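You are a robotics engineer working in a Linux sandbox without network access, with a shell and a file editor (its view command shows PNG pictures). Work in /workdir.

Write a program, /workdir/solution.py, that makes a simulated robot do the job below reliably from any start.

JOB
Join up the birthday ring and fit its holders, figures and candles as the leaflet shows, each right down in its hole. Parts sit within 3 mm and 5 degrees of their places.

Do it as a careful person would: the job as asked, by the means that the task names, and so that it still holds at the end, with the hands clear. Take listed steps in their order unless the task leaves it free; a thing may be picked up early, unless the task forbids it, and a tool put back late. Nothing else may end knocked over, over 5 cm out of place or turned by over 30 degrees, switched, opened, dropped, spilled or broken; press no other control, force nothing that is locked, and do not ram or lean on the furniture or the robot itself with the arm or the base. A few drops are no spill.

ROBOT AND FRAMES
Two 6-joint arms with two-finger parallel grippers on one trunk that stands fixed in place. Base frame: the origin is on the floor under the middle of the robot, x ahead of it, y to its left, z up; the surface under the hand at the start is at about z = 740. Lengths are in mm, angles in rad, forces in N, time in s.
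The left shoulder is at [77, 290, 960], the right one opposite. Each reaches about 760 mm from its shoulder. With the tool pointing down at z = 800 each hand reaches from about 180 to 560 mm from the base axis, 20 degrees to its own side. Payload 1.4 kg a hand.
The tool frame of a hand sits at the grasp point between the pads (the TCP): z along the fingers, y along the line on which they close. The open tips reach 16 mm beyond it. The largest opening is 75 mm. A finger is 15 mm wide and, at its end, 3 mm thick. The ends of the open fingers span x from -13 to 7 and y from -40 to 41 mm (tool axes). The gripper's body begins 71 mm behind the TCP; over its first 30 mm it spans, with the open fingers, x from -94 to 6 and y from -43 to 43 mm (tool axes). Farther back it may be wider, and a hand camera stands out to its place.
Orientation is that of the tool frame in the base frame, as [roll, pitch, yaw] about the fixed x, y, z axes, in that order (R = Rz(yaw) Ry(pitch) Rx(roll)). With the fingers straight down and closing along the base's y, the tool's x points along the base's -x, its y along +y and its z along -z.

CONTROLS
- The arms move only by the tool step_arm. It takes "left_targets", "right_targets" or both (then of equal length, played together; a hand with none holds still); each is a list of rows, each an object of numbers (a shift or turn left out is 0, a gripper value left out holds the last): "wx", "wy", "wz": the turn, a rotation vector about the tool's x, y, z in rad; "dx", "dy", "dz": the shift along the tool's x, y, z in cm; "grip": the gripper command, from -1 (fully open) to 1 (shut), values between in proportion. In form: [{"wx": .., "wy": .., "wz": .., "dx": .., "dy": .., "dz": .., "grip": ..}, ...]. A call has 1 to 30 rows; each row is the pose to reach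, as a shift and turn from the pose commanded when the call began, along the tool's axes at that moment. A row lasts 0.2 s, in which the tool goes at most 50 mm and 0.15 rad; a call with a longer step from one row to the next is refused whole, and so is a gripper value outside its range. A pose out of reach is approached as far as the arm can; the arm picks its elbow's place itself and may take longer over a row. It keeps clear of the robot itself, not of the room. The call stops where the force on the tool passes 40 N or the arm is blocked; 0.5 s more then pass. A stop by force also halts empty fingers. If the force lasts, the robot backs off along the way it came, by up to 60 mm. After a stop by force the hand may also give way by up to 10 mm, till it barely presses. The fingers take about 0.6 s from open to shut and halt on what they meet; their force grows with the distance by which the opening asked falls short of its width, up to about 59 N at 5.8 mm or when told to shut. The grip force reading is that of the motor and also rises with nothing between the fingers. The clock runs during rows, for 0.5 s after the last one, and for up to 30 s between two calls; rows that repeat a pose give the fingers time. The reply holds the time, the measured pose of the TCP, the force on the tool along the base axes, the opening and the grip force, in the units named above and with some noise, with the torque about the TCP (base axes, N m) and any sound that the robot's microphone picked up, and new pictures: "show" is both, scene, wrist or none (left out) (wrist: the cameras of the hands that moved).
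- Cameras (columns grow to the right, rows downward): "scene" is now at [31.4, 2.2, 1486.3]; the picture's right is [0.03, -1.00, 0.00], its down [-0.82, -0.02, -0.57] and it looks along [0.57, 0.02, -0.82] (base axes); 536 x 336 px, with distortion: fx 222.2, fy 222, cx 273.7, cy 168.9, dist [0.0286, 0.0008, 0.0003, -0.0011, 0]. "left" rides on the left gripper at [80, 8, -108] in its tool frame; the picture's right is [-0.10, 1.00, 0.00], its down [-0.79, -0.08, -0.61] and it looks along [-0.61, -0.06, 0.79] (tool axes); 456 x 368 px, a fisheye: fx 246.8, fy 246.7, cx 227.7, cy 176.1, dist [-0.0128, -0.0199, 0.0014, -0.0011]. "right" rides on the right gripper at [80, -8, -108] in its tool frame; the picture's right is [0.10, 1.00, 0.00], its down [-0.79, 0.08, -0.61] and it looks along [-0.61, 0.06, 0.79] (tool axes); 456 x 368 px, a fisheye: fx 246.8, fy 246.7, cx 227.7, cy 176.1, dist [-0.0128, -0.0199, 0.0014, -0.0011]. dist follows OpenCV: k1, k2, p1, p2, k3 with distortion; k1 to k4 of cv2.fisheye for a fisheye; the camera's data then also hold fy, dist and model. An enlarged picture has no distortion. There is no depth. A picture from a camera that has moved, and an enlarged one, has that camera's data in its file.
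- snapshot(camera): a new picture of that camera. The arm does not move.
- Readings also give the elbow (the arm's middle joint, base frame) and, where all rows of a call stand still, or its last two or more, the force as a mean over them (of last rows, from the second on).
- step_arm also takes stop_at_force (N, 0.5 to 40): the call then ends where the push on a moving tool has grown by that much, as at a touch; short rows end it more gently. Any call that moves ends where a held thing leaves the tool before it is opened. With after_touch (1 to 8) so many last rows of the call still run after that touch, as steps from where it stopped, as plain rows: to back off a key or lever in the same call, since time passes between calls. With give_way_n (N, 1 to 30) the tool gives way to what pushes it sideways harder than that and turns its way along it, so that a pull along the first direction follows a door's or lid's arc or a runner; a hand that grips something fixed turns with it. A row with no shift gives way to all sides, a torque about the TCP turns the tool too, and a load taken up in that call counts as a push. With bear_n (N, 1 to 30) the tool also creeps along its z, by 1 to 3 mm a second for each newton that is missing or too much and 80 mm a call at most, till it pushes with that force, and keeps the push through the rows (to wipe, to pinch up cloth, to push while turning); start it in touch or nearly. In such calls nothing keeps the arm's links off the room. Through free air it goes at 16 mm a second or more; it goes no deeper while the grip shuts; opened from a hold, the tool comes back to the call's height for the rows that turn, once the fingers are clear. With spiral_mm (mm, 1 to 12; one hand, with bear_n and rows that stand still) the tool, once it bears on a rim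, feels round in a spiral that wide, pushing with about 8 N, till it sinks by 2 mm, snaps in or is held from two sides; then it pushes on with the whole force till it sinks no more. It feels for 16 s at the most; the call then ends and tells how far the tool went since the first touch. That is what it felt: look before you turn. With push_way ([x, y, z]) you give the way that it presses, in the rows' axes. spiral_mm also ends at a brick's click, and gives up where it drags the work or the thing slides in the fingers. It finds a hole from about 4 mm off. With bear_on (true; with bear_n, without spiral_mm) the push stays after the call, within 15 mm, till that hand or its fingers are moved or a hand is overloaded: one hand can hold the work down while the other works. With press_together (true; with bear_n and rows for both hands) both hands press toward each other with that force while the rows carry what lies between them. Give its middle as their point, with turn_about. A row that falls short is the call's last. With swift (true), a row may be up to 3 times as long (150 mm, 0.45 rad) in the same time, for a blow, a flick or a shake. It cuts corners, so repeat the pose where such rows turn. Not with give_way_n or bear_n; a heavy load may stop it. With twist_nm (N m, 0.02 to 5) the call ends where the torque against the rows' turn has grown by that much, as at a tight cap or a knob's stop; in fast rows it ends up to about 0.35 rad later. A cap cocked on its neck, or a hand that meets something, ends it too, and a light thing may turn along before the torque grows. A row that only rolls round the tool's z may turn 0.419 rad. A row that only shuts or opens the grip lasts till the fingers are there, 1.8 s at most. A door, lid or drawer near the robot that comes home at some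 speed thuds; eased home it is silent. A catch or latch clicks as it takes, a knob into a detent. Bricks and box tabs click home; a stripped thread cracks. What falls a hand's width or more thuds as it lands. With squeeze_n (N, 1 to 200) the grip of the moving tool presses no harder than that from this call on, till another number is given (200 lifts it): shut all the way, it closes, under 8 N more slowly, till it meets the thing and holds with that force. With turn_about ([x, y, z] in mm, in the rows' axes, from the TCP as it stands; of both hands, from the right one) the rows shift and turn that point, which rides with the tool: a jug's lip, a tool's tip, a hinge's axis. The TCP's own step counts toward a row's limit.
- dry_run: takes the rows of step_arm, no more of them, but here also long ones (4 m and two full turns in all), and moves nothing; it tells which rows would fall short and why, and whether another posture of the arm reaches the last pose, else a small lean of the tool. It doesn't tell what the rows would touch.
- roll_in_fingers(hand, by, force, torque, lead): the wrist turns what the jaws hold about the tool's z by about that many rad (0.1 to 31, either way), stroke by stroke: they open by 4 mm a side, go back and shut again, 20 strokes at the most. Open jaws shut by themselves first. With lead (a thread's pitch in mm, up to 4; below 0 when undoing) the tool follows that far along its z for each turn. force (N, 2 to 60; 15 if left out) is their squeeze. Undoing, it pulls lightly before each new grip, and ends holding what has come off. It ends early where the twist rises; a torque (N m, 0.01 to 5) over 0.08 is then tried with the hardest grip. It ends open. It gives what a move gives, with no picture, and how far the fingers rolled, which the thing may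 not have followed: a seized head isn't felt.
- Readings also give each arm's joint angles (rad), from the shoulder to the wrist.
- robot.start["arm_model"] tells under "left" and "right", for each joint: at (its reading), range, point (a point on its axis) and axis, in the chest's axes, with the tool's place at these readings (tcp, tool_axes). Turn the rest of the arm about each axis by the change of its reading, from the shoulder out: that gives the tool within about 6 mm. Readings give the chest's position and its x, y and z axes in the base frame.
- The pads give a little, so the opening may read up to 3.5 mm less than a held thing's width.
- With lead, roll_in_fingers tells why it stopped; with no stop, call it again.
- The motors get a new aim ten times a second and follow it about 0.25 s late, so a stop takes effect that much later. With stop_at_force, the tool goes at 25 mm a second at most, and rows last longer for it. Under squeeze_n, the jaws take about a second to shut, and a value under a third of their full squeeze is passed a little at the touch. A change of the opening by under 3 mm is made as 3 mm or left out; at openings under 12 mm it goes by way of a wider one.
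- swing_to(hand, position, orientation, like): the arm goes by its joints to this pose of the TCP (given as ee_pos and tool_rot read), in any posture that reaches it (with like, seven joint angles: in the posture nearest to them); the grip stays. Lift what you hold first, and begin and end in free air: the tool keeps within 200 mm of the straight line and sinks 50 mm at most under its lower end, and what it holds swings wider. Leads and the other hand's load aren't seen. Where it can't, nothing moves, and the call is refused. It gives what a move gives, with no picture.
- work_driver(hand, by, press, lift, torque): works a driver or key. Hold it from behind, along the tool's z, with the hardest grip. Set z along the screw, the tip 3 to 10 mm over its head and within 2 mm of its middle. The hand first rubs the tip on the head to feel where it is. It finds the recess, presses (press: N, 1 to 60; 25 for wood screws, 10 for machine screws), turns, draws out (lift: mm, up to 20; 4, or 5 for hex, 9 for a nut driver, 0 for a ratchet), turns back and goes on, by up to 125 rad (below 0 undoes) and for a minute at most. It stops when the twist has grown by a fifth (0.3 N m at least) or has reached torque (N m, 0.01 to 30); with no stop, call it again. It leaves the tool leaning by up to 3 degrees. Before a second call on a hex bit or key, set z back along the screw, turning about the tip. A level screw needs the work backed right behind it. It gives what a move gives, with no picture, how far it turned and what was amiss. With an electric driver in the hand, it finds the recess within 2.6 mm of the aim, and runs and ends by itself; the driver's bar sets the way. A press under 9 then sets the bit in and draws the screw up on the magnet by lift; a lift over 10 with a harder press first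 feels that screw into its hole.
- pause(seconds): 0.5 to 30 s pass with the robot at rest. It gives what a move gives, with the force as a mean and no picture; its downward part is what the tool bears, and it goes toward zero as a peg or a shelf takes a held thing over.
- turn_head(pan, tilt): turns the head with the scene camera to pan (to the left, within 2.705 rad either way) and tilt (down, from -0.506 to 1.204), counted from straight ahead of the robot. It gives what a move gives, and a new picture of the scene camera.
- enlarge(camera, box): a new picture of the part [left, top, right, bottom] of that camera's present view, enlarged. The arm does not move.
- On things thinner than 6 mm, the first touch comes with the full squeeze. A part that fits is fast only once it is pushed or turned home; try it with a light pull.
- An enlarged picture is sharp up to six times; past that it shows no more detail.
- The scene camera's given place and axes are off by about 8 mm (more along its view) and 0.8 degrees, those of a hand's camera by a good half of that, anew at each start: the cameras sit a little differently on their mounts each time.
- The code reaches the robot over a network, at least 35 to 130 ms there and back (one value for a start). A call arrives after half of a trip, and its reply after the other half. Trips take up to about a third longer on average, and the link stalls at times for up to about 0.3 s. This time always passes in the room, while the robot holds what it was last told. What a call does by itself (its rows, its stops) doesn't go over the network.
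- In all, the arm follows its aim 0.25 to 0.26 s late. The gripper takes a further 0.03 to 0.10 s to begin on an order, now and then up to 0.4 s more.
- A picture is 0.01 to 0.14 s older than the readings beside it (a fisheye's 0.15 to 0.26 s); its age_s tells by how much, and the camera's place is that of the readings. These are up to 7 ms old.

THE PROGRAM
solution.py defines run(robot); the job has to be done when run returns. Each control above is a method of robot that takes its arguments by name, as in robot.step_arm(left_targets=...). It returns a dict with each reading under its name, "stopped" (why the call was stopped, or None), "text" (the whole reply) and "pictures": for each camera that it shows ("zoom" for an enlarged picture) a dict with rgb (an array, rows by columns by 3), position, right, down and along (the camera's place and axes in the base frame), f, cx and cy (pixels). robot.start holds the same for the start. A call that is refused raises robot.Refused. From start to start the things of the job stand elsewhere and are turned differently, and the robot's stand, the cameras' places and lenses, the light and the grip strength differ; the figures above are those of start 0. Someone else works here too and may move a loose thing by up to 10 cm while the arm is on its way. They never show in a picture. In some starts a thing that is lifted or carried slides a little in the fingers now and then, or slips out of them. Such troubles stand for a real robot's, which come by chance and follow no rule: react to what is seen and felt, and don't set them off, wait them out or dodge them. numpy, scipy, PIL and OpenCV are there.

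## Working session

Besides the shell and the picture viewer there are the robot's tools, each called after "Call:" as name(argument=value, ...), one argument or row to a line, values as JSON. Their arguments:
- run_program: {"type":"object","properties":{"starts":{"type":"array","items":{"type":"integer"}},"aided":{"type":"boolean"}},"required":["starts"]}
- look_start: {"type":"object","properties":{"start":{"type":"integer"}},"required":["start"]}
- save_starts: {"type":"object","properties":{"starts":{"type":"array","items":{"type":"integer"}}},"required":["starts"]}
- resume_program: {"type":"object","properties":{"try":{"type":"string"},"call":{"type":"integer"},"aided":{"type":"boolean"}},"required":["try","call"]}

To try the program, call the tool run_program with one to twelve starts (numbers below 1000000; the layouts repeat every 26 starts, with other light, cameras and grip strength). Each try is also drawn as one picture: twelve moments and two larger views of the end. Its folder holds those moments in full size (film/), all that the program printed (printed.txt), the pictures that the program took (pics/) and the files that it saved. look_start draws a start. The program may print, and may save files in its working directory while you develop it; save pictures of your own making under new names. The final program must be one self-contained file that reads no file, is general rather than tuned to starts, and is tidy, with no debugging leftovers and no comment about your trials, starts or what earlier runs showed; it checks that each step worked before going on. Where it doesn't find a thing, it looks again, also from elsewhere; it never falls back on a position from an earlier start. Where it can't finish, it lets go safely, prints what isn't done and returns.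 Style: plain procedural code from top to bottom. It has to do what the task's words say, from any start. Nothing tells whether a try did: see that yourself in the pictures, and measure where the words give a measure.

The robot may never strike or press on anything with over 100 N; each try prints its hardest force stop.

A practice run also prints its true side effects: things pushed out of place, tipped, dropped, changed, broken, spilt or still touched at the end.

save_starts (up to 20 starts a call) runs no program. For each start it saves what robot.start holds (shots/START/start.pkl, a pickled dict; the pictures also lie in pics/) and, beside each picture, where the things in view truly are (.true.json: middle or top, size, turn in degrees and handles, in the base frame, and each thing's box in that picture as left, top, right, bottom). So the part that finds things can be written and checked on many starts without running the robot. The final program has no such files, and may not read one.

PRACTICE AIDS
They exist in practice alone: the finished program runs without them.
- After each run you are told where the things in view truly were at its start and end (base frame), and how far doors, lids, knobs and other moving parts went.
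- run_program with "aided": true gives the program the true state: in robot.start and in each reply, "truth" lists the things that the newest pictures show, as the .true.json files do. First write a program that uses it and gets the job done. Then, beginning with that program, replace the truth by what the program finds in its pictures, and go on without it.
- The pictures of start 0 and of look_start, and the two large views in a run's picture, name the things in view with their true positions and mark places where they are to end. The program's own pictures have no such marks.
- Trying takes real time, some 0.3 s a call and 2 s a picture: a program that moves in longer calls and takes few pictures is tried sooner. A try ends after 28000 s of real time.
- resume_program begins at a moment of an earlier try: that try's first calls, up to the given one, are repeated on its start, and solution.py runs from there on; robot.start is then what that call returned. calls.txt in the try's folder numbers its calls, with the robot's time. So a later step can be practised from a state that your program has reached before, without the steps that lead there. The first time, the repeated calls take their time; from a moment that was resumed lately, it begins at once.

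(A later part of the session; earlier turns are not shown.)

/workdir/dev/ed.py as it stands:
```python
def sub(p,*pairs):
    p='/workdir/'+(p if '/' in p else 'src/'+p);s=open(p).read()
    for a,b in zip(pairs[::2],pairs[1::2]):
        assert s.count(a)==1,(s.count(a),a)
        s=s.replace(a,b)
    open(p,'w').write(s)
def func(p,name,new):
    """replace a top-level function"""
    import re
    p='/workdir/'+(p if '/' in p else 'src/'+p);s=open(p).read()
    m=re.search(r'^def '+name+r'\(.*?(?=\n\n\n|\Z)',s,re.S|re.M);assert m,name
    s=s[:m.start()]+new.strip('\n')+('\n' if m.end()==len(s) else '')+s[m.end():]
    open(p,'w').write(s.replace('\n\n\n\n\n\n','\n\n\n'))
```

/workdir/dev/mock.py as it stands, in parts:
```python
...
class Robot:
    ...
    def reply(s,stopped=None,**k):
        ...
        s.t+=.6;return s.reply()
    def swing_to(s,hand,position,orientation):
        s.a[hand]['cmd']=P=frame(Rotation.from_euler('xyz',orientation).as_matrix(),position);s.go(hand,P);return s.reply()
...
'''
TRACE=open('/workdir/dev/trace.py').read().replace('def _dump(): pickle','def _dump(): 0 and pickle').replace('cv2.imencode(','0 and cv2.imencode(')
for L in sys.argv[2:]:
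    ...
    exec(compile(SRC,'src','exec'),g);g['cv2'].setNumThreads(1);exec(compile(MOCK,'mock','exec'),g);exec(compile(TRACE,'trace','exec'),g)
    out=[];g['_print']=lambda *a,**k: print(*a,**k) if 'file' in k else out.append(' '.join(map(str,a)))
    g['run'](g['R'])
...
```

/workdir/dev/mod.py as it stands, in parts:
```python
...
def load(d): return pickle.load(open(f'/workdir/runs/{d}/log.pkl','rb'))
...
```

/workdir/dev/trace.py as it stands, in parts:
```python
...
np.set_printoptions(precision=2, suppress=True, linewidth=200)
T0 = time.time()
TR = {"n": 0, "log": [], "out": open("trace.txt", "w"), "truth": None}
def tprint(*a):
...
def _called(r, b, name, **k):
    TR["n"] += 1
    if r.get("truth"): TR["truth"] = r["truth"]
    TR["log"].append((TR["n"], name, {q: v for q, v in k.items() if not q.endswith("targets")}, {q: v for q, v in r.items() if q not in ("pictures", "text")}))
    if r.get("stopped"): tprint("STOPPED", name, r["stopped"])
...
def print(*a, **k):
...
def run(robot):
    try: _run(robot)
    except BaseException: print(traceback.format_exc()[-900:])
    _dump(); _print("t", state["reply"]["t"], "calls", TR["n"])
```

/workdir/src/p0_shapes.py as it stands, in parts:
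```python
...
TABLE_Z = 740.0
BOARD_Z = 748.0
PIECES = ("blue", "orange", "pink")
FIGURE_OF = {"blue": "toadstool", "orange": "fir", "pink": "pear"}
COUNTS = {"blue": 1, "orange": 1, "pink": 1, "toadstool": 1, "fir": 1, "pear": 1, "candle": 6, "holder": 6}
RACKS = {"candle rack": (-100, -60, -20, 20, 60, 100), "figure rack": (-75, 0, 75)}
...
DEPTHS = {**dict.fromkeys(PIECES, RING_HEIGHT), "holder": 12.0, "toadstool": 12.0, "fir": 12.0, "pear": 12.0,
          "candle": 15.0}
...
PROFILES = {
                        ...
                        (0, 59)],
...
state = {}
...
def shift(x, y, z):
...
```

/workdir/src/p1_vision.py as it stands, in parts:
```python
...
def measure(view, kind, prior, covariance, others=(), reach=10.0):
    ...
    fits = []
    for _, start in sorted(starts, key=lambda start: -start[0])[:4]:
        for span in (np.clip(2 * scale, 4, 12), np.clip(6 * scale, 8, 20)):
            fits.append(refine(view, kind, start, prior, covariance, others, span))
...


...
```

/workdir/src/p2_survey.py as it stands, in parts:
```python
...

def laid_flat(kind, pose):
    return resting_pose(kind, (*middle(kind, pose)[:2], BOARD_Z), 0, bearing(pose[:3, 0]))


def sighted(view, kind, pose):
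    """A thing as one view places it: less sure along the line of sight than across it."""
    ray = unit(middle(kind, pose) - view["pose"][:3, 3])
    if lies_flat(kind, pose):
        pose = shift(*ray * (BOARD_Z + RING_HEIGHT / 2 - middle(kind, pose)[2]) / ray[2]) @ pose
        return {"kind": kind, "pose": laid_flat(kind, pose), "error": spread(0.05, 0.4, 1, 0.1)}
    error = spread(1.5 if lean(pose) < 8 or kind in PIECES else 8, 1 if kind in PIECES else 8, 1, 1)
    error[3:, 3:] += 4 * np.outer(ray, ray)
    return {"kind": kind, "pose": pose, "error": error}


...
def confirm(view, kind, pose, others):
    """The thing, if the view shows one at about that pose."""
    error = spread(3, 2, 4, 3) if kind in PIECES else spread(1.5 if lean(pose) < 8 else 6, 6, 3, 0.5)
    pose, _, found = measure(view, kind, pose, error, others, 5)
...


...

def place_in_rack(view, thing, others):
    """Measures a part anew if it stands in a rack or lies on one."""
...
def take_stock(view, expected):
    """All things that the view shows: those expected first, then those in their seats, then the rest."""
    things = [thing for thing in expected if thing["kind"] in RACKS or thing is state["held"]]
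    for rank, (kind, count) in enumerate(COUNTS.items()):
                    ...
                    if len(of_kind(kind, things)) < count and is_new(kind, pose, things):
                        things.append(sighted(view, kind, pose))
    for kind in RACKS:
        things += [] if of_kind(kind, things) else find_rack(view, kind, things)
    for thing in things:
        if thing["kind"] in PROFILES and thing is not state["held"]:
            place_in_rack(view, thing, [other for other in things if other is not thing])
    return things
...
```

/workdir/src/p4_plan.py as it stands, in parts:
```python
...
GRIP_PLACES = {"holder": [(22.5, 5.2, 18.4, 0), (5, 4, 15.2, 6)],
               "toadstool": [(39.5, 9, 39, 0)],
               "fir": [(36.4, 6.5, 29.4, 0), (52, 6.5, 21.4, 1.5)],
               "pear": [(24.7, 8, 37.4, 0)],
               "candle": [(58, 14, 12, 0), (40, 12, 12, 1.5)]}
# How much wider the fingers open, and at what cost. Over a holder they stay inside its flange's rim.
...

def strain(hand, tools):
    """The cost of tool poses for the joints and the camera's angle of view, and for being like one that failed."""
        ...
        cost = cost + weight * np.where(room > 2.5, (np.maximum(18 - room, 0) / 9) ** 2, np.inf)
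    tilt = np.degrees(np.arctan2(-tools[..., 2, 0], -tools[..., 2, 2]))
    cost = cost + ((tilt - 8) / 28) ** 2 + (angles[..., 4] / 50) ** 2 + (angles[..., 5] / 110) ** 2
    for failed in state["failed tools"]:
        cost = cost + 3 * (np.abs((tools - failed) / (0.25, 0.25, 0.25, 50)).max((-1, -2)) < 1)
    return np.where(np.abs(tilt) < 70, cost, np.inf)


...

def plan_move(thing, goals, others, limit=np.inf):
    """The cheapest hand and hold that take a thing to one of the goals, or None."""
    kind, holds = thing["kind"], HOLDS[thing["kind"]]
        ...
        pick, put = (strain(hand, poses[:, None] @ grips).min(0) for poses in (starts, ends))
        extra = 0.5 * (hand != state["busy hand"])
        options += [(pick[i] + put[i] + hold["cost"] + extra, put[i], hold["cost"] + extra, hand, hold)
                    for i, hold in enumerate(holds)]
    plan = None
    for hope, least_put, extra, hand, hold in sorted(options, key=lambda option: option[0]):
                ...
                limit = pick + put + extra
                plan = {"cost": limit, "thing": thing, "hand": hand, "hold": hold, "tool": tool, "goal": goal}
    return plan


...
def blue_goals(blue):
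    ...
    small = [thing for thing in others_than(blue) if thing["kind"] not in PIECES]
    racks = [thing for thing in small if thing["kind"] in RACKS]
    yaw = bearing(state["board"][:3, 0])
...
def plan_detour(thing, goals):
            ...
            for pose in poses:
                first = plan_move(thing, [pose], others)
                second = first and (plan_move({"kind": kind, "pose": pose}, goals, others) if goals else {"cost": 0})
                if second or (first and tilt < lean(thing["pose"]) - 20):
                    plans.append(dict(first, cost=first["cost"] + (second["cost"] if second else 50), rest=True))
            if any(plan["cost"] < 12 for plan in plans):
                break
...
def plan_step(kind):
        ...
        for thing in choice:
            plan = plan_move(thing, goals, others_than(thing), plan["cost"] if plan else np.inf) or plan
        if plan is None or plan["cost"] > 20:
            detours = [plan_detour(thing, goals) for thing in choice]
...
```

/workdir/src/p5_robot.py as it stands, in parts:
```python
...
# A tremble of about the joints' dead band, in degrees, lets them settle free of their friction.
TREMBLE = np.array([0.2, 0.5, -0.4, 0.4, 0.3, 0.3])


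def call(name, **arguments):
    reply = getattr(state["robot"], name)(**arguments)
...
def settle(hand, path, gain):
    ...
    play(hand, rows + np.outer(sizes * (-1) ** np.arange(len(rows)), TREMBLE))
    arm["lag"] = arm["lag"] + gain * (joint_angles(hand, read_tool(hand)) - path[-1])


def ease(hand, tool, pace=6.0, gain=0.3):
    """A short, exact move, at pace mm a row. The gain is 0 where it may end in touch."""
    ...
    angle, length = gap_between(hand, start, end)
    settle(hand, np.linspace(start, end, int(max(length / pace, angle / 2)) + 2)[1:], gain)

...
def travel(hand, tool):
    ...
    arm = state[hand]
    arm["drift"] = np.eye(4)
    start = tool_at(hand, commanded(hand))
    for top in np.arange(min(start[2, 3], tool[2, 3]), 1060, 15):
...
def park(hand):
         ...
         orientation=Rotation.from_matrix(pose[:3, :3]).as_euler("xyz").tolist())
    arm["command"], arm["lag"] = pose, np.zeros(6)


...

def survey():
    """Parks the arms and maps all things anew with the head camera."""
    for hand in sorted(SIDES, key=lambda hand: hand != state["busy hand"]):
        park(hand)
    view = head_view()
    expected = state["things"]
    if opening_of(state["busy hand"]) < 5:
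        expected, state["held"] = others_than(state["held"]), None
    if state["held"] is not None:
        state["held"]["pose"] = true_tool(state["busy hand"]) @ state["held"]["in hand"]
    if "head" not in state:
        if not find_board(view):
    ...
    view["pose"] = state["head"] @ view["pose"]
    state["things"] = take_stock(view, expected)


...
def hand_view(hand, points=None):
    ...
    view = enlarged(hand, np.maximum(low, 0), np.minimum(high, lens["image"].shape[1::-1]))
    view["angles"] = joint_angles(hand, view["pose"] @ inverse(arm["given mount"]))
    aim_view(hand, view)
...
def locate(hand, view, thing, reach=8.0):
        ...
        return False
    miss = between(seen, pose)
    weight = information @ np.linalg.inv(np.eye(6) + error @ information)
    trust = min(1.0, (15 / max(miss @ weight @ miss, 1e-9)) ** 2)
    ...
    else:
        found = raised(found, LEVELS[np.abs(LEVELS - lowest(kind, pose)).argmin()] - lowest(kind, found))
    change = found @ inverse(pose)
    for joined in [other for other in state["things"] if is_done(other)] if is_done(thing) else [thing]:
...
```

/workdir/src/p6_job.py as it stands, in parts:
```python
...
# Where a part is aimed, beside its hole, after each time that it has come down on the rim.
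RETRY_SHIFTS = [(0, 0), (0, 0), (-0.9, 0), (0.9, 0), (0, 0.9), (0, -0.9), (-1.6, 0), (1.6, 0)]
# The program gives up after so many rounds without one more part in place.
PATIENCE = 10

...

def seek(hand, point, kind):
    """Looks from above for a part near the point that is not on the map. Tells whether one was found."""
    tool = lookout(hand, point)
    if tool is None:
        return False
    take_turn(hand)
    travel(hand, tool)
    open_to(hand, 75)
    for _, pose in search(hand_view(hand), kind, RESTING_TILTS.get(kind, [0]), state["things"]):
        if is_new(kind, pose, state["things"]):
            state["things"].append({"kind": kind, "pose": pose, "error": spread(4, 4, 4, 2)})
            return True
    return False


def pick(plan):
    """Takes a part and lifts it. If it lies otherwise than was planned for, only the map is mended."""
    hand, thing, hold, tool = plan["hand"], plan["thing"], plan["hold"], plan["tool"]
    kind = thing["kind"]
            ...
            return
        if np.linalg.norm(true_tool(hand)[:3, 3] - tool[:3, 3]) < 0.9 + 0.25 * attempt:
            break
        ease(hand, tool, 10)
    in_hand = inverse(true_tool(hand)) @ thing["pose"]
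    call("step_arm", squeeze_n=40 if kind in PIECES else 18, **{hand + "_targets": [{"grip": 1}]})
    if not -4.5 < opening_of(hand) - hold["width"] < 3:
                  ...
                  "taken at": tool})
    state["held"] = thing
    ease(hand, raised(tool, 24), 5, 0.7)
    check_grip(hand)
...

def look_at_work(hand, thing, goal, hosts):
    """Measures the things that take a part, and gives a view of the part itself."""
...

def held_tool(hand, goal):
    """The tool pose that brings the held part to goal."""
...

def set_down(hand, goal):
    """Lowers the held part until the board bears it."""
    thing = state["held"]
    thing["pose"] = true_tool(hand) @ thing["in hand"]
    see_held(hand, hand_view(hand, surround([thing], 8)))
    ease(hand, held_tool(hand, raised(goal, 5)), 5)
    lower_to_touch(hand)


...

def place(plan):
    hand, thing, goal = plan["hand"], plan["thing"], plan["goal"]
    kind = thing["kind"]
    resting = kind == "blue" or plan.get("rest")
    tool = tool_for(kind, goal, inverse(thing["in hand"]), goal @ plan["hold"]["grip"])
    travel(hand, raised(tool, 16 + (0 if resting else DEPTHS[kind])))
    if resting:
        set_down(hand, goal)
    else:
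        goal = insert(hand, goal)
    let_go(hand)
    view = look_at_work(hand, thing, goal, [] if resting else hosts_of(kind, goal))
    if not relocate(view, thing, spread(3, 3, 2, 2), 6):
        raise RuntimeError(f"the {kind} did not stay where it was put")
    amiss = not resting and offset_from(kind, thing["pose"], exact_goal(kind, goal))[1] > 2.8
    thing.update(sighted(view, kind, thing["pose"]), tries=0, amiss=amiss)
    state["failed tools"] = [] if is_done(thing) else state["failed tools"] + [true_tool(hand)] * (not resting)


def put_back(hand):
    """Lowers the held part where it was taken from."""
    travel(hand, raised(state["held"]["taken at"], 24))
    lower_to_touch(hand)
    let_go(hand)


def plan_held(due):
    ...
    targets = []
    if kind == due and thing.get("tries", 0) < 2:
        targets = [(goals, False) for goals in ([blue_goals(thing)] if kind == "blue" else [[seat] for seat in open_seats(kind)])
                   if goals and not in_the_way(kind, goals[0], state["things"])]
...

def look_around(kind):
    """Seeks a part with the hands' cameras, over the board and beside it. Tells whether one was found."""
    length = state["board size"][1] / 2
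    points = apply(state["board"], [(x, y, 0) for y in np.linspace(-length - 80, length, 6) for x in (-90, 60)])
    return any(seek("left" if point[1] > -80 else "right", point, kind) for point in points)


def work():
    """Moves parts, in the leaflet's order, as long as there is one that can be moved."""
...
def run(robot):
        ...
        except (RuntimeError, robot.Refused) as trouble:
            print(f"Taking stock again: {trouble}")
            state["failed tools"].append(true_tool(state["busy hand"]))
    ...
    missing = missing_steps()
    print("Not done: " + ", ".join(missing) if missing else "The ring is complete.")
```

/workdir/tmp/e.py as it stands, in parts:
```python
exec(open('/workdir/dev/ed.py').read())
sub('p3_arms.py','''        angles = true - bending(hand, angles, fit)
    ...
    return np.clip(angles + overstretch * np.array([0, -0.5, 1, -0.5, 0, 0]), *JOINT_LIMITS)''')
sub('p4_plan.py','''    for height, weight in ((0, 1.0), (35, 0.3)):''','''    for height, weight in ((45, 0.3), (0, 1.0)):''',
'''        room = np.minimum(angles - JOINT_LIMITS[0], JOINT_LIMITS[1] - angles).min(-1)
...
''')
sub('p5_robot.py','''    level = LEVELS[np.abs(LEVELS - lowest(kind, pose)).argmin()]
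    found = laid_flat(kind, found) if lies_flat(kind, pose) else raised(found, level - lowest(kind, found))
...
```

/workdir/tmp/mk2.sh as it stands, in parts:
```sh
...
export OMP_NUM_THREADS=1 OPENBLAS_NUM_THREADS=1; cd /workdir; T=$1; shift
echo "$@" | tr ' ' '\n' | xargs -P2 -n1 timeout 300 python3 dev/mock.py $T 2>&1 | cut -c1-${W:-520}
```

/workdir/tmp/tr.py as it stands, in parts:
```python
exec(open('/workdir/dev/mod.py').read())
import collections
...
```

```bash
cd /workdir
python3 - <<'EOF'
exec(open('dev/ed.py').read())
# ---- vision
sub('p1_vision.py','''    for _, start in sorted(starts, key=lambda start: -start[0])[:4]:
''','''    for _, start in sorted(starts, key=lambda start: -start[0])[:4] + [(0, prior)]:
''')
# ---- survey
func('p2_survey.py','laid_flat','''
def laid_flat(kind, pose):
    return resting_pose(kind, (*middle(kind, pose)[:2], BOARD_Z), 0, bearing(pose[:3, 0]))


def stands(kind, pose):
    return kind in PROFILES and lean(pose) < 8


def stood_up(kind, pose):
    return shift(*middle(kind, pose) - SHAPES[kind]["centre"])
''')
sub('p2_survey.py','''    error = spread(1.5 if lean(pose) < 8 or kind in PIECES else 8, 1 if kind in PIECES else 8, 1, 1)
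    error[3:, 3:] += 4 * np.outer(ray, ray)
    return {"kind": kind, "pose": pose, "error": error}
''','''    if stands(kind, pose):
        pose, error = stood_up(kind, pose), spread(0.1, 1, 1, 0.5)
    else:
        error = spread(8, 8, 1, 1) if kind in PROFILES else spread(1.5, 1, 1, 1)
    error[3:, 3:] += 4 * np.outer(ray, ray)
    return {"kind": kind, "pose": pose, "error": error}
''','spread(1.5 if lean(pose) < 8 else 6, 6, 3, 0.5)','spread(1 if stands(kind, pose) else 6, 6, 3, 0.5)',
'''if thing["kind"] in RACKS or thing is state["held"]]''','''if thing["kind"] in RACKS]''',
'''                        things.append(sighted(view, kind, pose))
''','''                        things.append(sighted(view, kind, pose))
        for thing in of_kind(kind, things) if kind in PROFILES else []:
            centre_in_seat(thing, things)
''',
'''        if thing["kind"] in PROFILES and thing is not state["held"]:
''','''        if thing["kind"] in PROFILES:
''',
'''def place_in_rack(''','''def centre_in_seat(thing, things=None):
    for seat in seats(thing["kind"], things):
        if sits_at(thing["kind"], thing["pose"], seat):
            thing["pose"] = seat


def place_in_rack(''')
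# ---- planner
sub('p4_plan.py','''               "toadstool": [(39.5, 9, 39, 0)],
               "fir": [(36.4, 6.5, 29.4, 0), (52, 6.5, 21.4, 1.5)],
               "pear": [(24.7, 8, 37.4, 0)],
               "candle": [(58, 14, 12, 0), (40, 12, 12, 1.5)]}''','''               "toadstool": [(40.5, 9, 39, 0)],
               "fir": [(38.5, 6.5, 30, 0), (54.5, 6.5, 22, 1.5)],
               "pear": [(27, 8, 37, 0)],
               "candle": [(58, 14, 12, 0), (40, 12, 12, 1.5), (45, 3.5, 12, 3)]}''',
'''    tilt = np.degrees(np.arctan2(-tools[..., 2, 0], -tools[..., 2, 2]))
    cost = cost + ((tilt - 8)''','''    tilt = tilt_of(tools)
    cost = cost + ((tilt - 8)''',
'''    return np.where(np.abs(tilt) < 70, cost, np.inf)
''','''    return np.where((np.abs(tilt) < 70) & clear_of_trunk(tools), cost, np.inf)


def awkwardness(kind, grip):
    """The cost of fitting a short part with the hand tipped far, where it sees and presses badly."""
    tilt = tilt_of(grip)
    return (max(abs(tilt - 3) - 30, 0) / 3) ** 2 if kind in PROFILES and kind != "candle" else 0
''',
'''def strain(hand''','''def tilt_of(tools):
    return np.degrees(np.arctan2(-tools[..., 2, 0], -tools[..., 2, 2]))


def clear_of_trunk(tools):
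    camera, back = tools @ (87, 0, -118, 1), tools @ (-94, 0, -85, 1)
    return (camera[..., 0] > np.where(camera[..., 2] < 890, 197, 150)) & (back[..., 0] > 227)


def strain(hand''',
'''def plan_move(thing, goals, others, limit=np.inf):
    """The cheapest hand and hold that take a thing to one of the goals, or None."""''','''def plan_move(thing, goals, others, rest=False, limit=np.inf):
    """The cheapest hand and hold that take a thing to one of the goals (seats, or else resting places), or None."""''',
'''        extra = 0.5 * (hand != state["busy hand"])
        options += [(pick[i] + put[i] + hold["cost"] + extra, put[i], hold["cost"] + extra, hand, hold)
                    for i, hold in enumerate(holds)]
''','''        for i, hold in enumerate(holds):
            extra = hold["cost"] + 0.5 * (hand != state["busy hand"]) + (0 if rest else awkwardness(kind, hold["grip"]))
            options.append((pick[i] + put[i] + extra, put[i], extra, hand, hold))
''',
'''"tool": tool, "goal": goal}
    return plan
''','''"tool": tool, "goal": goal,
                        "rest": rest}
    return plan
''',
'''                first = plan_move(thing, [pose], others)
''','''                first = plan_move(thing, [pose], others, rest=True)
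''',
'''cost=first["cost"] + (second["cost"] if second else 50), rest=True))
            if any(plan["cost"] < 12 for plan in plans):''','''cost=first["cost"] + (second["cost"] if second else 50) + 3))
            if any(plan["cost"] < 15 for plan in plans):''',
'''            plan = plan_move(thing, goals, others_than(thing), plan["cost"] if plan else np.inf) or plan
        if plan is None or plan["cost"] > 20:''','''            plan = plan_move(thing, goals, others_than(thing), limit=plan["cost"] if plan else np.inf) or plan
        if plan is None or plan["cost"] > (12 if kind in FIGURE_OF.values() else 20):''')
# ---- robot
func('p5_robot.py','settle','''
def settle(hand, path, gain, tremble=TREMBLE):
    """Plays a path, trembles at its end, and learns by gain how far the arm rests from its command."""
    arm = state[hand]
    sizes = np.r_[np.full(len(path) - 1, 1.6), np.linspace(1.7, 0.4, 12), 0]
    rows = np.vstack([path, [path[-1]] * 12]) - arm["lag"]
    play(hand, rows + np.outer(sizes * (-1) ** np.arange(len(rows)), tremble))
    reached = joint_angles(hand, read_tool(hand))
    if gain and gap_between(hand, reached, path[-1])[1] > 20:
        raise RuntimeError(f"the {hand} arm fell short")
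    arm["lag"] = np.clip(arm["lag"] + gain * (reached - path[-1]), -2.5, 2.5)
''')
sub('p5_robot.py','def ease(hand, tool, pace=6.0, gain=0.3):','def ease(hand, tool, pace=6.0, gain=0.3, tremble=TREMBLE):','+ 2)[1:], gain)','+ 2)[1:], gain, tremble)',
'''TREMBLE = np.array([0.2, 0.5, -0.4, 0.4, 0.3, 0.3])
''','''TREMBLE = np.array([0.2, 0.5, -0.4, 0.4, 0.3, 0.3])
# The joints that move the tool sideways have play; to keep a sideways aim, they are left still.
TREMBLE_IN_PLANE = TREMBLE * (0, 1, 1, 1, 0, 0)
''',
'''    arm["drift"] = np.eye(4)
    if np.linalg.norm(read_tool''','''    arm["drift"], arm["lag"] = np.eye(4), np.zeros(6)
    if np.linalg.norm(read_tool''',
'''    arm["command"], arm["lag"] = pose, np.zeros(6)
''','''    arm["command"] = pose
''',
'''    if opening_of(state["busy hand"]) < 5:
        expected, state["held"] = others_than(state["held"]), None
    if state["held"] is not None:
        state["held"]["pose"] = true_tool(state["busy hand"]) @ state["held"]["in hand"]
''','',
'''joint_angles(hand, view["pose"] @ inverse(arm["given mount"]))''','joint_angles(hand, read_tool(hand))',
'''    else:
        found = raised(found, LEVELS''','''    else:
        found = stood_up(kind, found) if stands(kind, pose) else found
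        found = raised(found, LEVELS''')
EOF
python3 - <<'EOF'
import pickle,numpy as np
np.set_printoptions(precision=2,suppress=True)
for r in ('017_start11','017_start14','017_start9'):
    L,V,A=pickle.load(open(f'/workdir/runs/{r}/trace.pkl','rb'))
    lag=np.array([v['arm']['lag'] for v in V if 'arm' in v]);print(r,np.percentile(abs(lag),[50,95],axis=0).ravel(),[list(l[3].keys())[:6] for l in L if l[1]=='enlarge'][0])
EOF
```

```text
017_start11 [0.03 0.06 0.08 0.1  0.05 0.04 0.09 0.25 0.28 0.53 0.18 0.13] ['stopped', '1.33 times; it has an f, cx and cy of its own']
017_start14 [0.02 0.1  0.07 0.1  0.05 0.04 0.09 0.4  0.26 0.34 0.18 0.11] ['stopped', '1.65 times; it has an f, cx and cy of its own']
017_start9 [0.05 0.12 0.15 0.13 0.08 0.07 0.3  0.39 0.43 0.35 0.28 0.21] ['stopped', '1.65 times; it has an f, cx and cy of its own']
```

```bash
cd /workdir && python3 - <<'EOF'
exec(open('dev/ed.py').read())
sub('p2_survey.py','''    return shift(*middle(kind, pose) - SHAPES[kind]["centre"])
''','''    return shift(*middle(kind, pose) - SHAPES[kind]["centre"]) @ turn("z", bearing(pose[:3, 0]))
''','spread(0.1, 1, 1, 0.5)','spread(0.1, 8, 1, 0.5)')
sub('p5_robot.py','-2.5, 2.5)','-1.5, 1.5)',
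'''    miss = between(seen, pose)
''','''    seen = spun(seen, pose[:3, 1]) if kind in PROFILES else seen
    miss = between(seen, pose)
''')
P='p6_job.py'
sub(P,'''RETRY_SHIFTS = [(0, 0), (0, 0), (-0.9, 0), (0.9, 0), (0, 0.9), (0, -0.9), (-1.6, 0), (1.6, 0)]
''','''RETRY_SHIFTS = [(0, 0), (0, 0), (0, 0), (-1, 0), (1, 0), (0, 1), (0, -1), (-2, 0), (2, 0)]
# Grip forces in N: light for the wax and the thin brass, firm for the wooden parts.
SQUEEZES = {**dict.fromkeys(COUNTS, 42), "holder": 20, "candle": 20}
''','PATIENCE = 10','PATIENCE = 14')
func(P,'seek','''
def seek(hand, point, kind):
    """Looks from above for a part near the point that is not on the map. Tells whether one was found."""
    tool = lookout(hand, point)
    if tool is None:
        return False
    take_turn(hand)
    travel(hand, tool)
    open_to(hand, 75)
    view, things = hand_view(hand), state["things"]
    seated = [confirm(view, kind, seat, things) for seat in open_seats(kind)]
    loose = [sighted(view, kind, pose) for _, pose in search(view, kind, RESTING_TILTS.get(kind, [0]), things)]
    for thing in filter(None, seated + loose):
        if is_new(kind, thing["pose"], things):
            things.append(dict(thing, error=thing["error"] + spread(0, 2, 3, 1)))
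            return True
    return False
''')
sub(P,'< 0.9 + 0.25 * attempt:','< 1.2 + 0.3 * attempt:','squeeze_n=40 if kind in PIECES else 18','squeeze_n=SQUEEZES[kind]',
'''    state["held"] = thing
    ease(''','''    state["held"], state["map is fresh"] = thing, False
    ease(''',
'''    in_hand = inverse(true_tool(hand)) @ thing["pose"]
''','''    in_hand = inverse(true_tool(hand)) @ thing["pose"]
''')
func(P,'look_at_work','''
def look_at_work(hand, thing, hosts):
    """Measures the things that take a part, and gives a view of the part itself."""
    pieces = [host for host in hosts if host["kind"] in PIECES]
    for piece in pieces:
        view = hand_view(hand, skin_of(piece))
        if not (locate(hand, view, piece, 5) if piece is pieces[0] else relocate(view, piece, spread(0.3, 1, 1.5, 0.4), 4)):
            raise RuntimeError(f"the {piece['kind']} piece is not where it was")
    thing["pose"] = true_tool(hand) @ thing["in hand"] if thing is state["held"] else thing["pose"]
    holders = of_kind("holder", hosts)
    view = hand_view(hand, surround([thing, *holders], 8))
    if not all(relocate(view, holder, spread(1, 1, 1.2, 0.3), 4) for holder in holders):
        raise RuntimeError("the holder is not where it was")
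    return view
''')
func(P,'held_tool','''
def aimed_tool(hand):
    return tool_at(hand, commanded(hand))


def held_tool(hand, goal):
    """The tool pose that brings the held part to goal. A turned part may keep a slight lean."""
    thing = state["held"]
    kind, pose = thing["kind"], aimed_tool(hand) @ thing["in hand"]
    step = between(pose, spun(goal, pose[:3, 1]) if kind in PROFILES else goal)
    angle = np.degrees(np.linalg.norm(step[:3]))
    shares = [1] if kind in PIECES else [0] if angle < 2 else [share for share in (1, 0.5, 0) if (1 - share) * angle < 6]
    for share in shares:
        tool = nudge(pose, np.r_[share * step[:3], step[3:]]) @ inverse(thing["in hand"])
        shortfall = np.linalg.norm(between(tool, tool_at(hand, angles_for(hand, tool))) * (60, 60, 60, 1, 1, 1))
        if shortfall < 1.5 and clearance(tool, opening_of(hand), others_than(thing)) > -3:
            return tool
    raise RuntimeError(f"the {kind} can't be brought there as it is held")
''')
func(P,'insert','''
def depth_error(view, goal, excess):
    """How far off along the line of sight a part is seen, if it looks so much higher than it is."""
    ray = unit(goal[:3, 3] - view["pose"][:3, 3])
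    return ray * np.clip(excess / ray[2], -3, 3)


def insert(hand, goal):
    """Steers the held part over its seat by sight and lowers it, till it is right down.

    The aim is the height over the seat at which the part was last sent. When the part stops on the rim
    its true height is known, and that corrects the camera's sense of distance.
    """
    thing = state["held"]
    kind = thing["kind"]
    hosts, depth = hosts_of(kind, goal), DEPTHS[kind]
    aim, blocks, hovers, presses, bias = np.inf, 0, 0, 0, np.zeros(3)
    while blocks < len(RETRY_SHIFTS) and hovers < 8 and presses < 5:
        view = look_at_work(hand, thing, hosts)
        if not see_held(hand, view):
            raise RuntimeError(f"the {kind} does not show in the fingers")
        goal = exact_goal(kind, goal)
        beside, above = offset_from(kind, thing["pose"], shift(*bias + (*RETRY_SHIFTS[blocks], 0)) @ goal)
        if aim > depth:
            lined_up = aim < np.inf and beside < (0.5 if kind in PIECES else 0.8) + 0.2 * hovers
            aim, hovers = (depth - 6, 0) if lined_up else (depth + 4, hovers + 1)
        elif above > depth - (3 if aim > 0 else 5):
            bias = bias + (0.7 * depth_error(view, goal, above - depth + 0.3) if kind in PROFILES else 0)
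            aim, blocks, presses = depth + 4, blocks + 1, 0
        else:
            down = above < (1 if aim > 0 else 2.5)
            if down and (kind != "orange" or abs(chord_error(thing["pose"], hosts[0]["pose"])) < 0.4 + 0.15 * presses):
                return goal
            aim, presses = -1.5 - 1.5 * presses * (not down), presses + 1
        target = shift(*bias + (*RETRY_SHIFTS[blocks % len(RETRY_SHIFTS)], aim)) @ goal
        if aim > depth:
            ease(hand, held_tool(hand, target))
        elif aim > 0:
            ease(hand, held_tool(hand, target), 2, 0, TREMBLE_IN_PLANE)
        elif kind in PIECES:
            ease(hand, held_tool(hand, raised(goal, aim)), 3, 0)
        else:
            ease(hand, raised(aimed_tool(hand), (target - aimed_tool(hand) @ thing["in hand"])[2, 3]), 3, 0)
    raise RuntimeError(f"the {kind} did not go into its place")
''')
func(P,'set_down','''
def set_down(hand, goal):
    """Lowers the held part until the board bears it."""
    for height in (12, 5):
        see_held(hand, look_at_work(hand, state["held"], []))
        ease(hand, held_tool(hand, raised(goal, height)), 5)
    lower_to_touch(hand)
''')
func(P,'place','''
def place(plan):
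    """Takes the held part to its goal, lets go, and checks that it stays there."""
    hand, thing, goal = plan["hand"], plan["thing"], plan["goal"]
    kind = thing["kind"]
    resting = kind == "blue" or plan["rest"]
    tool = tool_for(kind, goal, inverse(thing["in hand"]), goal @ plan["hold"]["grip"])
    travel(hand, raised(tool, 16 + (0 if resting else DEPTHS[kind])))
    if resting:
        set_down(hand, goal)
    else:
        goal = insert(hand, goal)
    let_go(hand)
    view = look_at_work(hand, thing, [] if resting else hosts_of(kind, goal))
    if not relocate(view, thing, spread(3, 3, 2, 2), 6):
        raise RuntimeError(f"the {kind} did not stay where it was put")
    thing.update(sighted(view, kind, thing["pose"]), tries=0, amiss=False)
    if resting:
        thing["pose"] = raised(thing["pose"], BOARD_Z - lowest(kind, thing["pose"]))
    elif offset_from(kind, thing["pose"], exact_goal(kind, goal))[1] > (2.8 if kind in PIECES else 4):
        thing["amiss"] = True
    elif kind in PROFILES:
        centre_in_seat(thing)
    state["failed tools"] = [] if is_done(thing) else state["failed tools"] + [true_tool(hand)] * (not resting)
''')
sub(P,'''    if kind == due and thing.get("tries", 0) < 2:
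''','''    if kind == due and thing.get("tries", 0) < 1 and awkwardness(kind, hold["grip"]) < 20:
''')
func(P,'look_around','''
def look_around(kind):
    """Seeks a part with the hands' cameras: in its seats, over the board and beside it. Tells whether one was found."""
    length = state["board size"][1] / 2
    points = [middle(kind, seat) for seat in open_seats(kind)]
    points += list(apply(state["board"], [(x, y, 0) for y in np.linspace(-length - 80, length, 6) for x in (-90, 60)]))
    return any(seek("left" if point[1] > -80 else "right", point, kind) for point in points)
''')
func(P,'work','''
def empty_hand():
    """After a failed step: tries the part in the fingers once more, or else sets it down."""
    hand = state["busy hand"]
    call("pause", seconds=1)
    check_grip(hand)
    plan = plan_held(missing_steps()[0])
    if plan is None:
        put_back(hand)
    else:
        place(plan)


def work():
    """Moves parts, in the leaflet's order, as long as that goes well."""
    failures = len(state["failed tools"])
    for _ in range(40):
        missing = missing_steps()
        if not missing or len(state["failed tools"]) > failures + 2:
            return
        plan = plan_step(missing[0])
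        if plan is not None:
            take_turn(plan["hand"])
            pick(plan)
            if state["held"] is not None:
                place(plan)
        elif len(of_kind(missing[0])) == COUNTS[missing[0]]:
            raise RuntimeError(f"there is no way to move the {missing[0]}")
        elif not look_around(missing[0]):
            raise RuntimeError(f"a {missing[0]} can't be found")
''')
sub(P,'''            survey()
            if not missing_steps():
                break
            work()
        except (RuntimeError, robot.Refused) as trouble:
            print(f"Taking stock again: {trouble}")
''','''            if state["held"] is not None:
                empty_hand()
            survey()
            work()
            if state["map is fresh"] and not missing_steps():
                break
        except (RuntimeError, robot.Refused) as trouble:
            print(f"Trying again: {trouble}")
''','''    print("Not done: " + ", ".join(missing) if missing else "The ring is complete.")''','''    print("Not done: " + ", ".join(missing) if missing else "The ring is complete.")''')
sub('p5_robot.py','''    state["things"] = take_stock(view, expected)
''','''    state["things"], state["map is fresh"] = take_stock(view, expected), True
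''')
s=open('dev/mock.py').read()
s=s.replace("    def swing_to(s","    def pause(s,seconds): s.t+=seconds;return s.reply()\n    def swing_to(s").replace("Taking stock again: ","Trying again: ")
open('dev/mock.py','w').write(s)
EOF
grep -n "tries" src/*.py; ls tmp/mos | head -5; W=400 tmp/mk2.sh 0 5 11 14 9
```

```text
src/p6_job.py:261:    thing.update(sighted(view, kind, thing["pose"]), tries=0, amiss=False)
src/p6_job.py:284:    if kind == due and thing.get("tries", 0) < 1 and awkwardness(kind, hold["grip"]) < 20:
src/p6_job.py:288:    thing["tries"] = thing.get("tries", 0) + 1
src/p6_job.py:305:    """After a failed step: tries the part in the fingers once more, or else sets it down."""
0.cal
0.pkl
0.world
1.cal
1.pkl
5 OK 11s | The ring is complete. / t 910.0000000000583 calls 577 | {}
11 OK 11s | The ring is complete. / t 960.6000000000669 calls 575 | {}
9 OK 11s | The ring is complete. / t 932.6000000000619 calls 562 | {}
14 OK 14s | The ring is complete. / t 1058.600000000084 calls 627 | {}
```

```bash
cd /workdir && cat > tmp/pl2.py <<'EOF'
# pl2.py kind n [seed]: planner on dropped parts
exec(open('/workdir/dev/mod.py').read())
import collections
kind=sys.argv[1];rng=np.random.default_rng(int(sys.argv[3]) if len(sys.argv)>3 else 0);res=collections.Counter();t0=time.time()
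ORDER=[*PIECES,'holder','toadstool','fir','pear','candle']
for h in SIDES: state[h]=dict(fit=USUAL_FIT,drift=np.eye(4))
def wground(P): return np.where(on_board(P)[1]<0,BOARD_Z,TABLE_Z)
def scene(L):
    W=pickle.load(open(f'/workdir/tmp/mos/{L}.world','rb'));state.update({k:W[k] for k in('board','board size','leaflet')},things=[dict(kind=t['kind'],pose=t['pose'].copy()) for t in W['things']],held=None);state['busy hand']='left'
    b=of_kind('blue')[0];b['pose']=laid_flat('blue',b['pose'])
    for k in ORDER[1:ORDER.index(kind)]:
        for t,S in zip(of_kind(k),seats(k)): t['pose']=S
    T=of_kind(kind);n=rng.integers(len(T))
    for t,S in list(zip(T,open_seats(kind)))[:n]: t['pose']=S
    t=T[n];a=middle(kind,t['pose']);b=middle(kind,open_seats(kind)[0])
    for i in range(300):
        p=(a+(b-a)*rng.uniform())[:2]+rng.normal(size=2)*35
        P=resting_pose(kind,(*p,0),rng.choice(RESTING_TILTS[kind][1:] if kind in PROFILES else [0]),rng.uniform(0,360));s=apply(P,SHAPES[kind]['skin']);P=raised(P,(wground(s)-s[:,2]).max())
        if thing_gap(apply(P,SHAPES[kind]['skin']),others_than(t)).min()>0 and on_board(P[:3,3])[0][0]<150: break
    t['pose']=P
    for o,S in zip(T[n+1:],open_seats(kind)[1:]): o['pose']=S
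    return t
for i in range(int(sys.argv[2])):
    L=rng.choice([0,1,2,3,4,5,6,7,8,9,10,12,13,14]);t=scene(L);P=t['pose'];steps=[]
    for j in range(4):
        p=plan_step(kind)
        if p is None: steps.append('NONE');break
        steps.append('%s%d>%d(%.0f)'%(p['hand'][0],tilt_of(p['tool']),tilt_of(p['goal']@p['hold']['grip']),p['cost']));p['thing']['pose']=p['goal'];state['busy hand']=p['hand']
        if not p['rest']: break
    res[len(steps) if steps[-1]!='NONE' else 'none']+=1
    if steps[-1]=='NONE' or len(steps)>2 or len(sys.argv)>4:
        s=apply(P,SHAPES[kind]['skin']);o=min(others_than(t),key=lambda o:thing_gap(s,[o]).min())
        print(L,middle(kind,P).round(),'lean %.0f dir %.0f'%(lean(P),bearing(P[:3,2])),'near',o['kind'],'%.0f'%thing_gap(s,[o]).min(),' '.join(steps),flush=True)
print(kind,RESTING_TILTS.get(kind),dict(res),'%.0fs'%(time.time()-t0))
EOF
export OMP_NUM_THREADS=1 OPENBLAS_NUM_THREADS=1; (python3 tmp/pl2.py candle 30 > tmp/o1 2>&1 &  python3 tmp/pl2.py pear 30 > tmp/o2 2>&1; wait); cat tmp/o1 tmp/o2
```

```text
12 [369. -23. 754.] lean 90 dir -113 near figure rack 4 NONE
10 [420. 250. 754.] lean 90 dir -7 near blue 0 NONE
12 [444.  57. 754.] lean 90 dir -158 near blue 3 NONE
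10 [511. 148. 754.] lean 90 dir 23 near candle rack 2 NONE
1 [360. -21. 754.] lean 90 dir -109 near pink 6 NONE
12 [480.  58. 754.] lean 90 dir -5 near blue 6 NONE
8 [482.  -9. 754.] lean 90 dir 89 near figure rack 4 NONE
3 [505.  22. 754.] lean 90 dir 86 near candle rack 6 NONE
7 [492.  40. 754.] lean 90 dir -106 near figure rack 2 NONE
candle [np.float64(0.0), np.float64(90.0)] {'none': 9, 2: 12, 1: 9} 77s
1 [358. -16. 782.] lean 180 dir -24 near figure rack 14 l-29>45(57) r-14>12(10) l52>-24(5)
13 [447. 142. 768.] lean 77 dir -44 near candle rack 1 NONE
13 [379. 178. 764.] lean 104 dir 166 near pink 3 NONE
13 [380. 159. 764.] lean 104 dir -125 near figure rack 4 NONE
14 [436.  63. 768.] lean 77 dir -15 near pink 7 NONE
6 [372. 120. 782.] lean 180 dir -105 near pink 13 l45>-30(57) r0>-27(10) l52>-24(5)
1 [337. -27. 782.] lean 180 dir 41 near figure rack 32 l-30>45(57) r-14>12(10) l52>-24(5)
13 [311. 293. 768.] lean 77 dir 153 near pink 0 NONE
12 [405.  27. 782.] lean 180 dir 106 near pink 9 l-29>45(57) r-14>12(10) l52>-24(5)
12 [191.  58. 756.] lean 104 dir -89 near pink 47 NONE
pear [np.float64(0.0), np.float64(77.47119229084849), np.float64(104.03624346792648), np.float64(180.0)] {2: 17, 3: 4, 'none': 6, 1: 3} 55s
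```

```bash
cd /workdir && python3 - <<'EOF'
exec(open('dev/ed.py').read())
sub('dev/trace.py','''    TR["n"] += 1
''','''    TR["n"] += 1
    if state["reply"]["t"] > CAP: raise KeyboardInterrupt("cap")
''','T0 = time.time()\n','T0 = time.time(); CAP = 1550\n','''print(traceback.format_exc()[-900:])''','''print(traceback.format_exc()[-500:] if state["reply"]["t"] <= CAP else f"CAP {missing_steps()}")''')
sub('dev/mock.py',"    out=[];g","    g['CAP']=5000;out=[];g")
sub('p4_plan.py','''(40, 12, 12, 1.5), (45, 3.5, 12, 3)]}''','''(40, 12, 12, 1.5), (45, 3.5, 12, 3), (65, 3.5, 12, 4), (28, 3.5, 12, 5)]}''')
EOF
./mk.sh dev; (W=700 nohup tmp/mk2.sh 1 $(seq 26 51) > tmp/mock1.txt 2>&1 &)
```

```text
1983 solution.py
```

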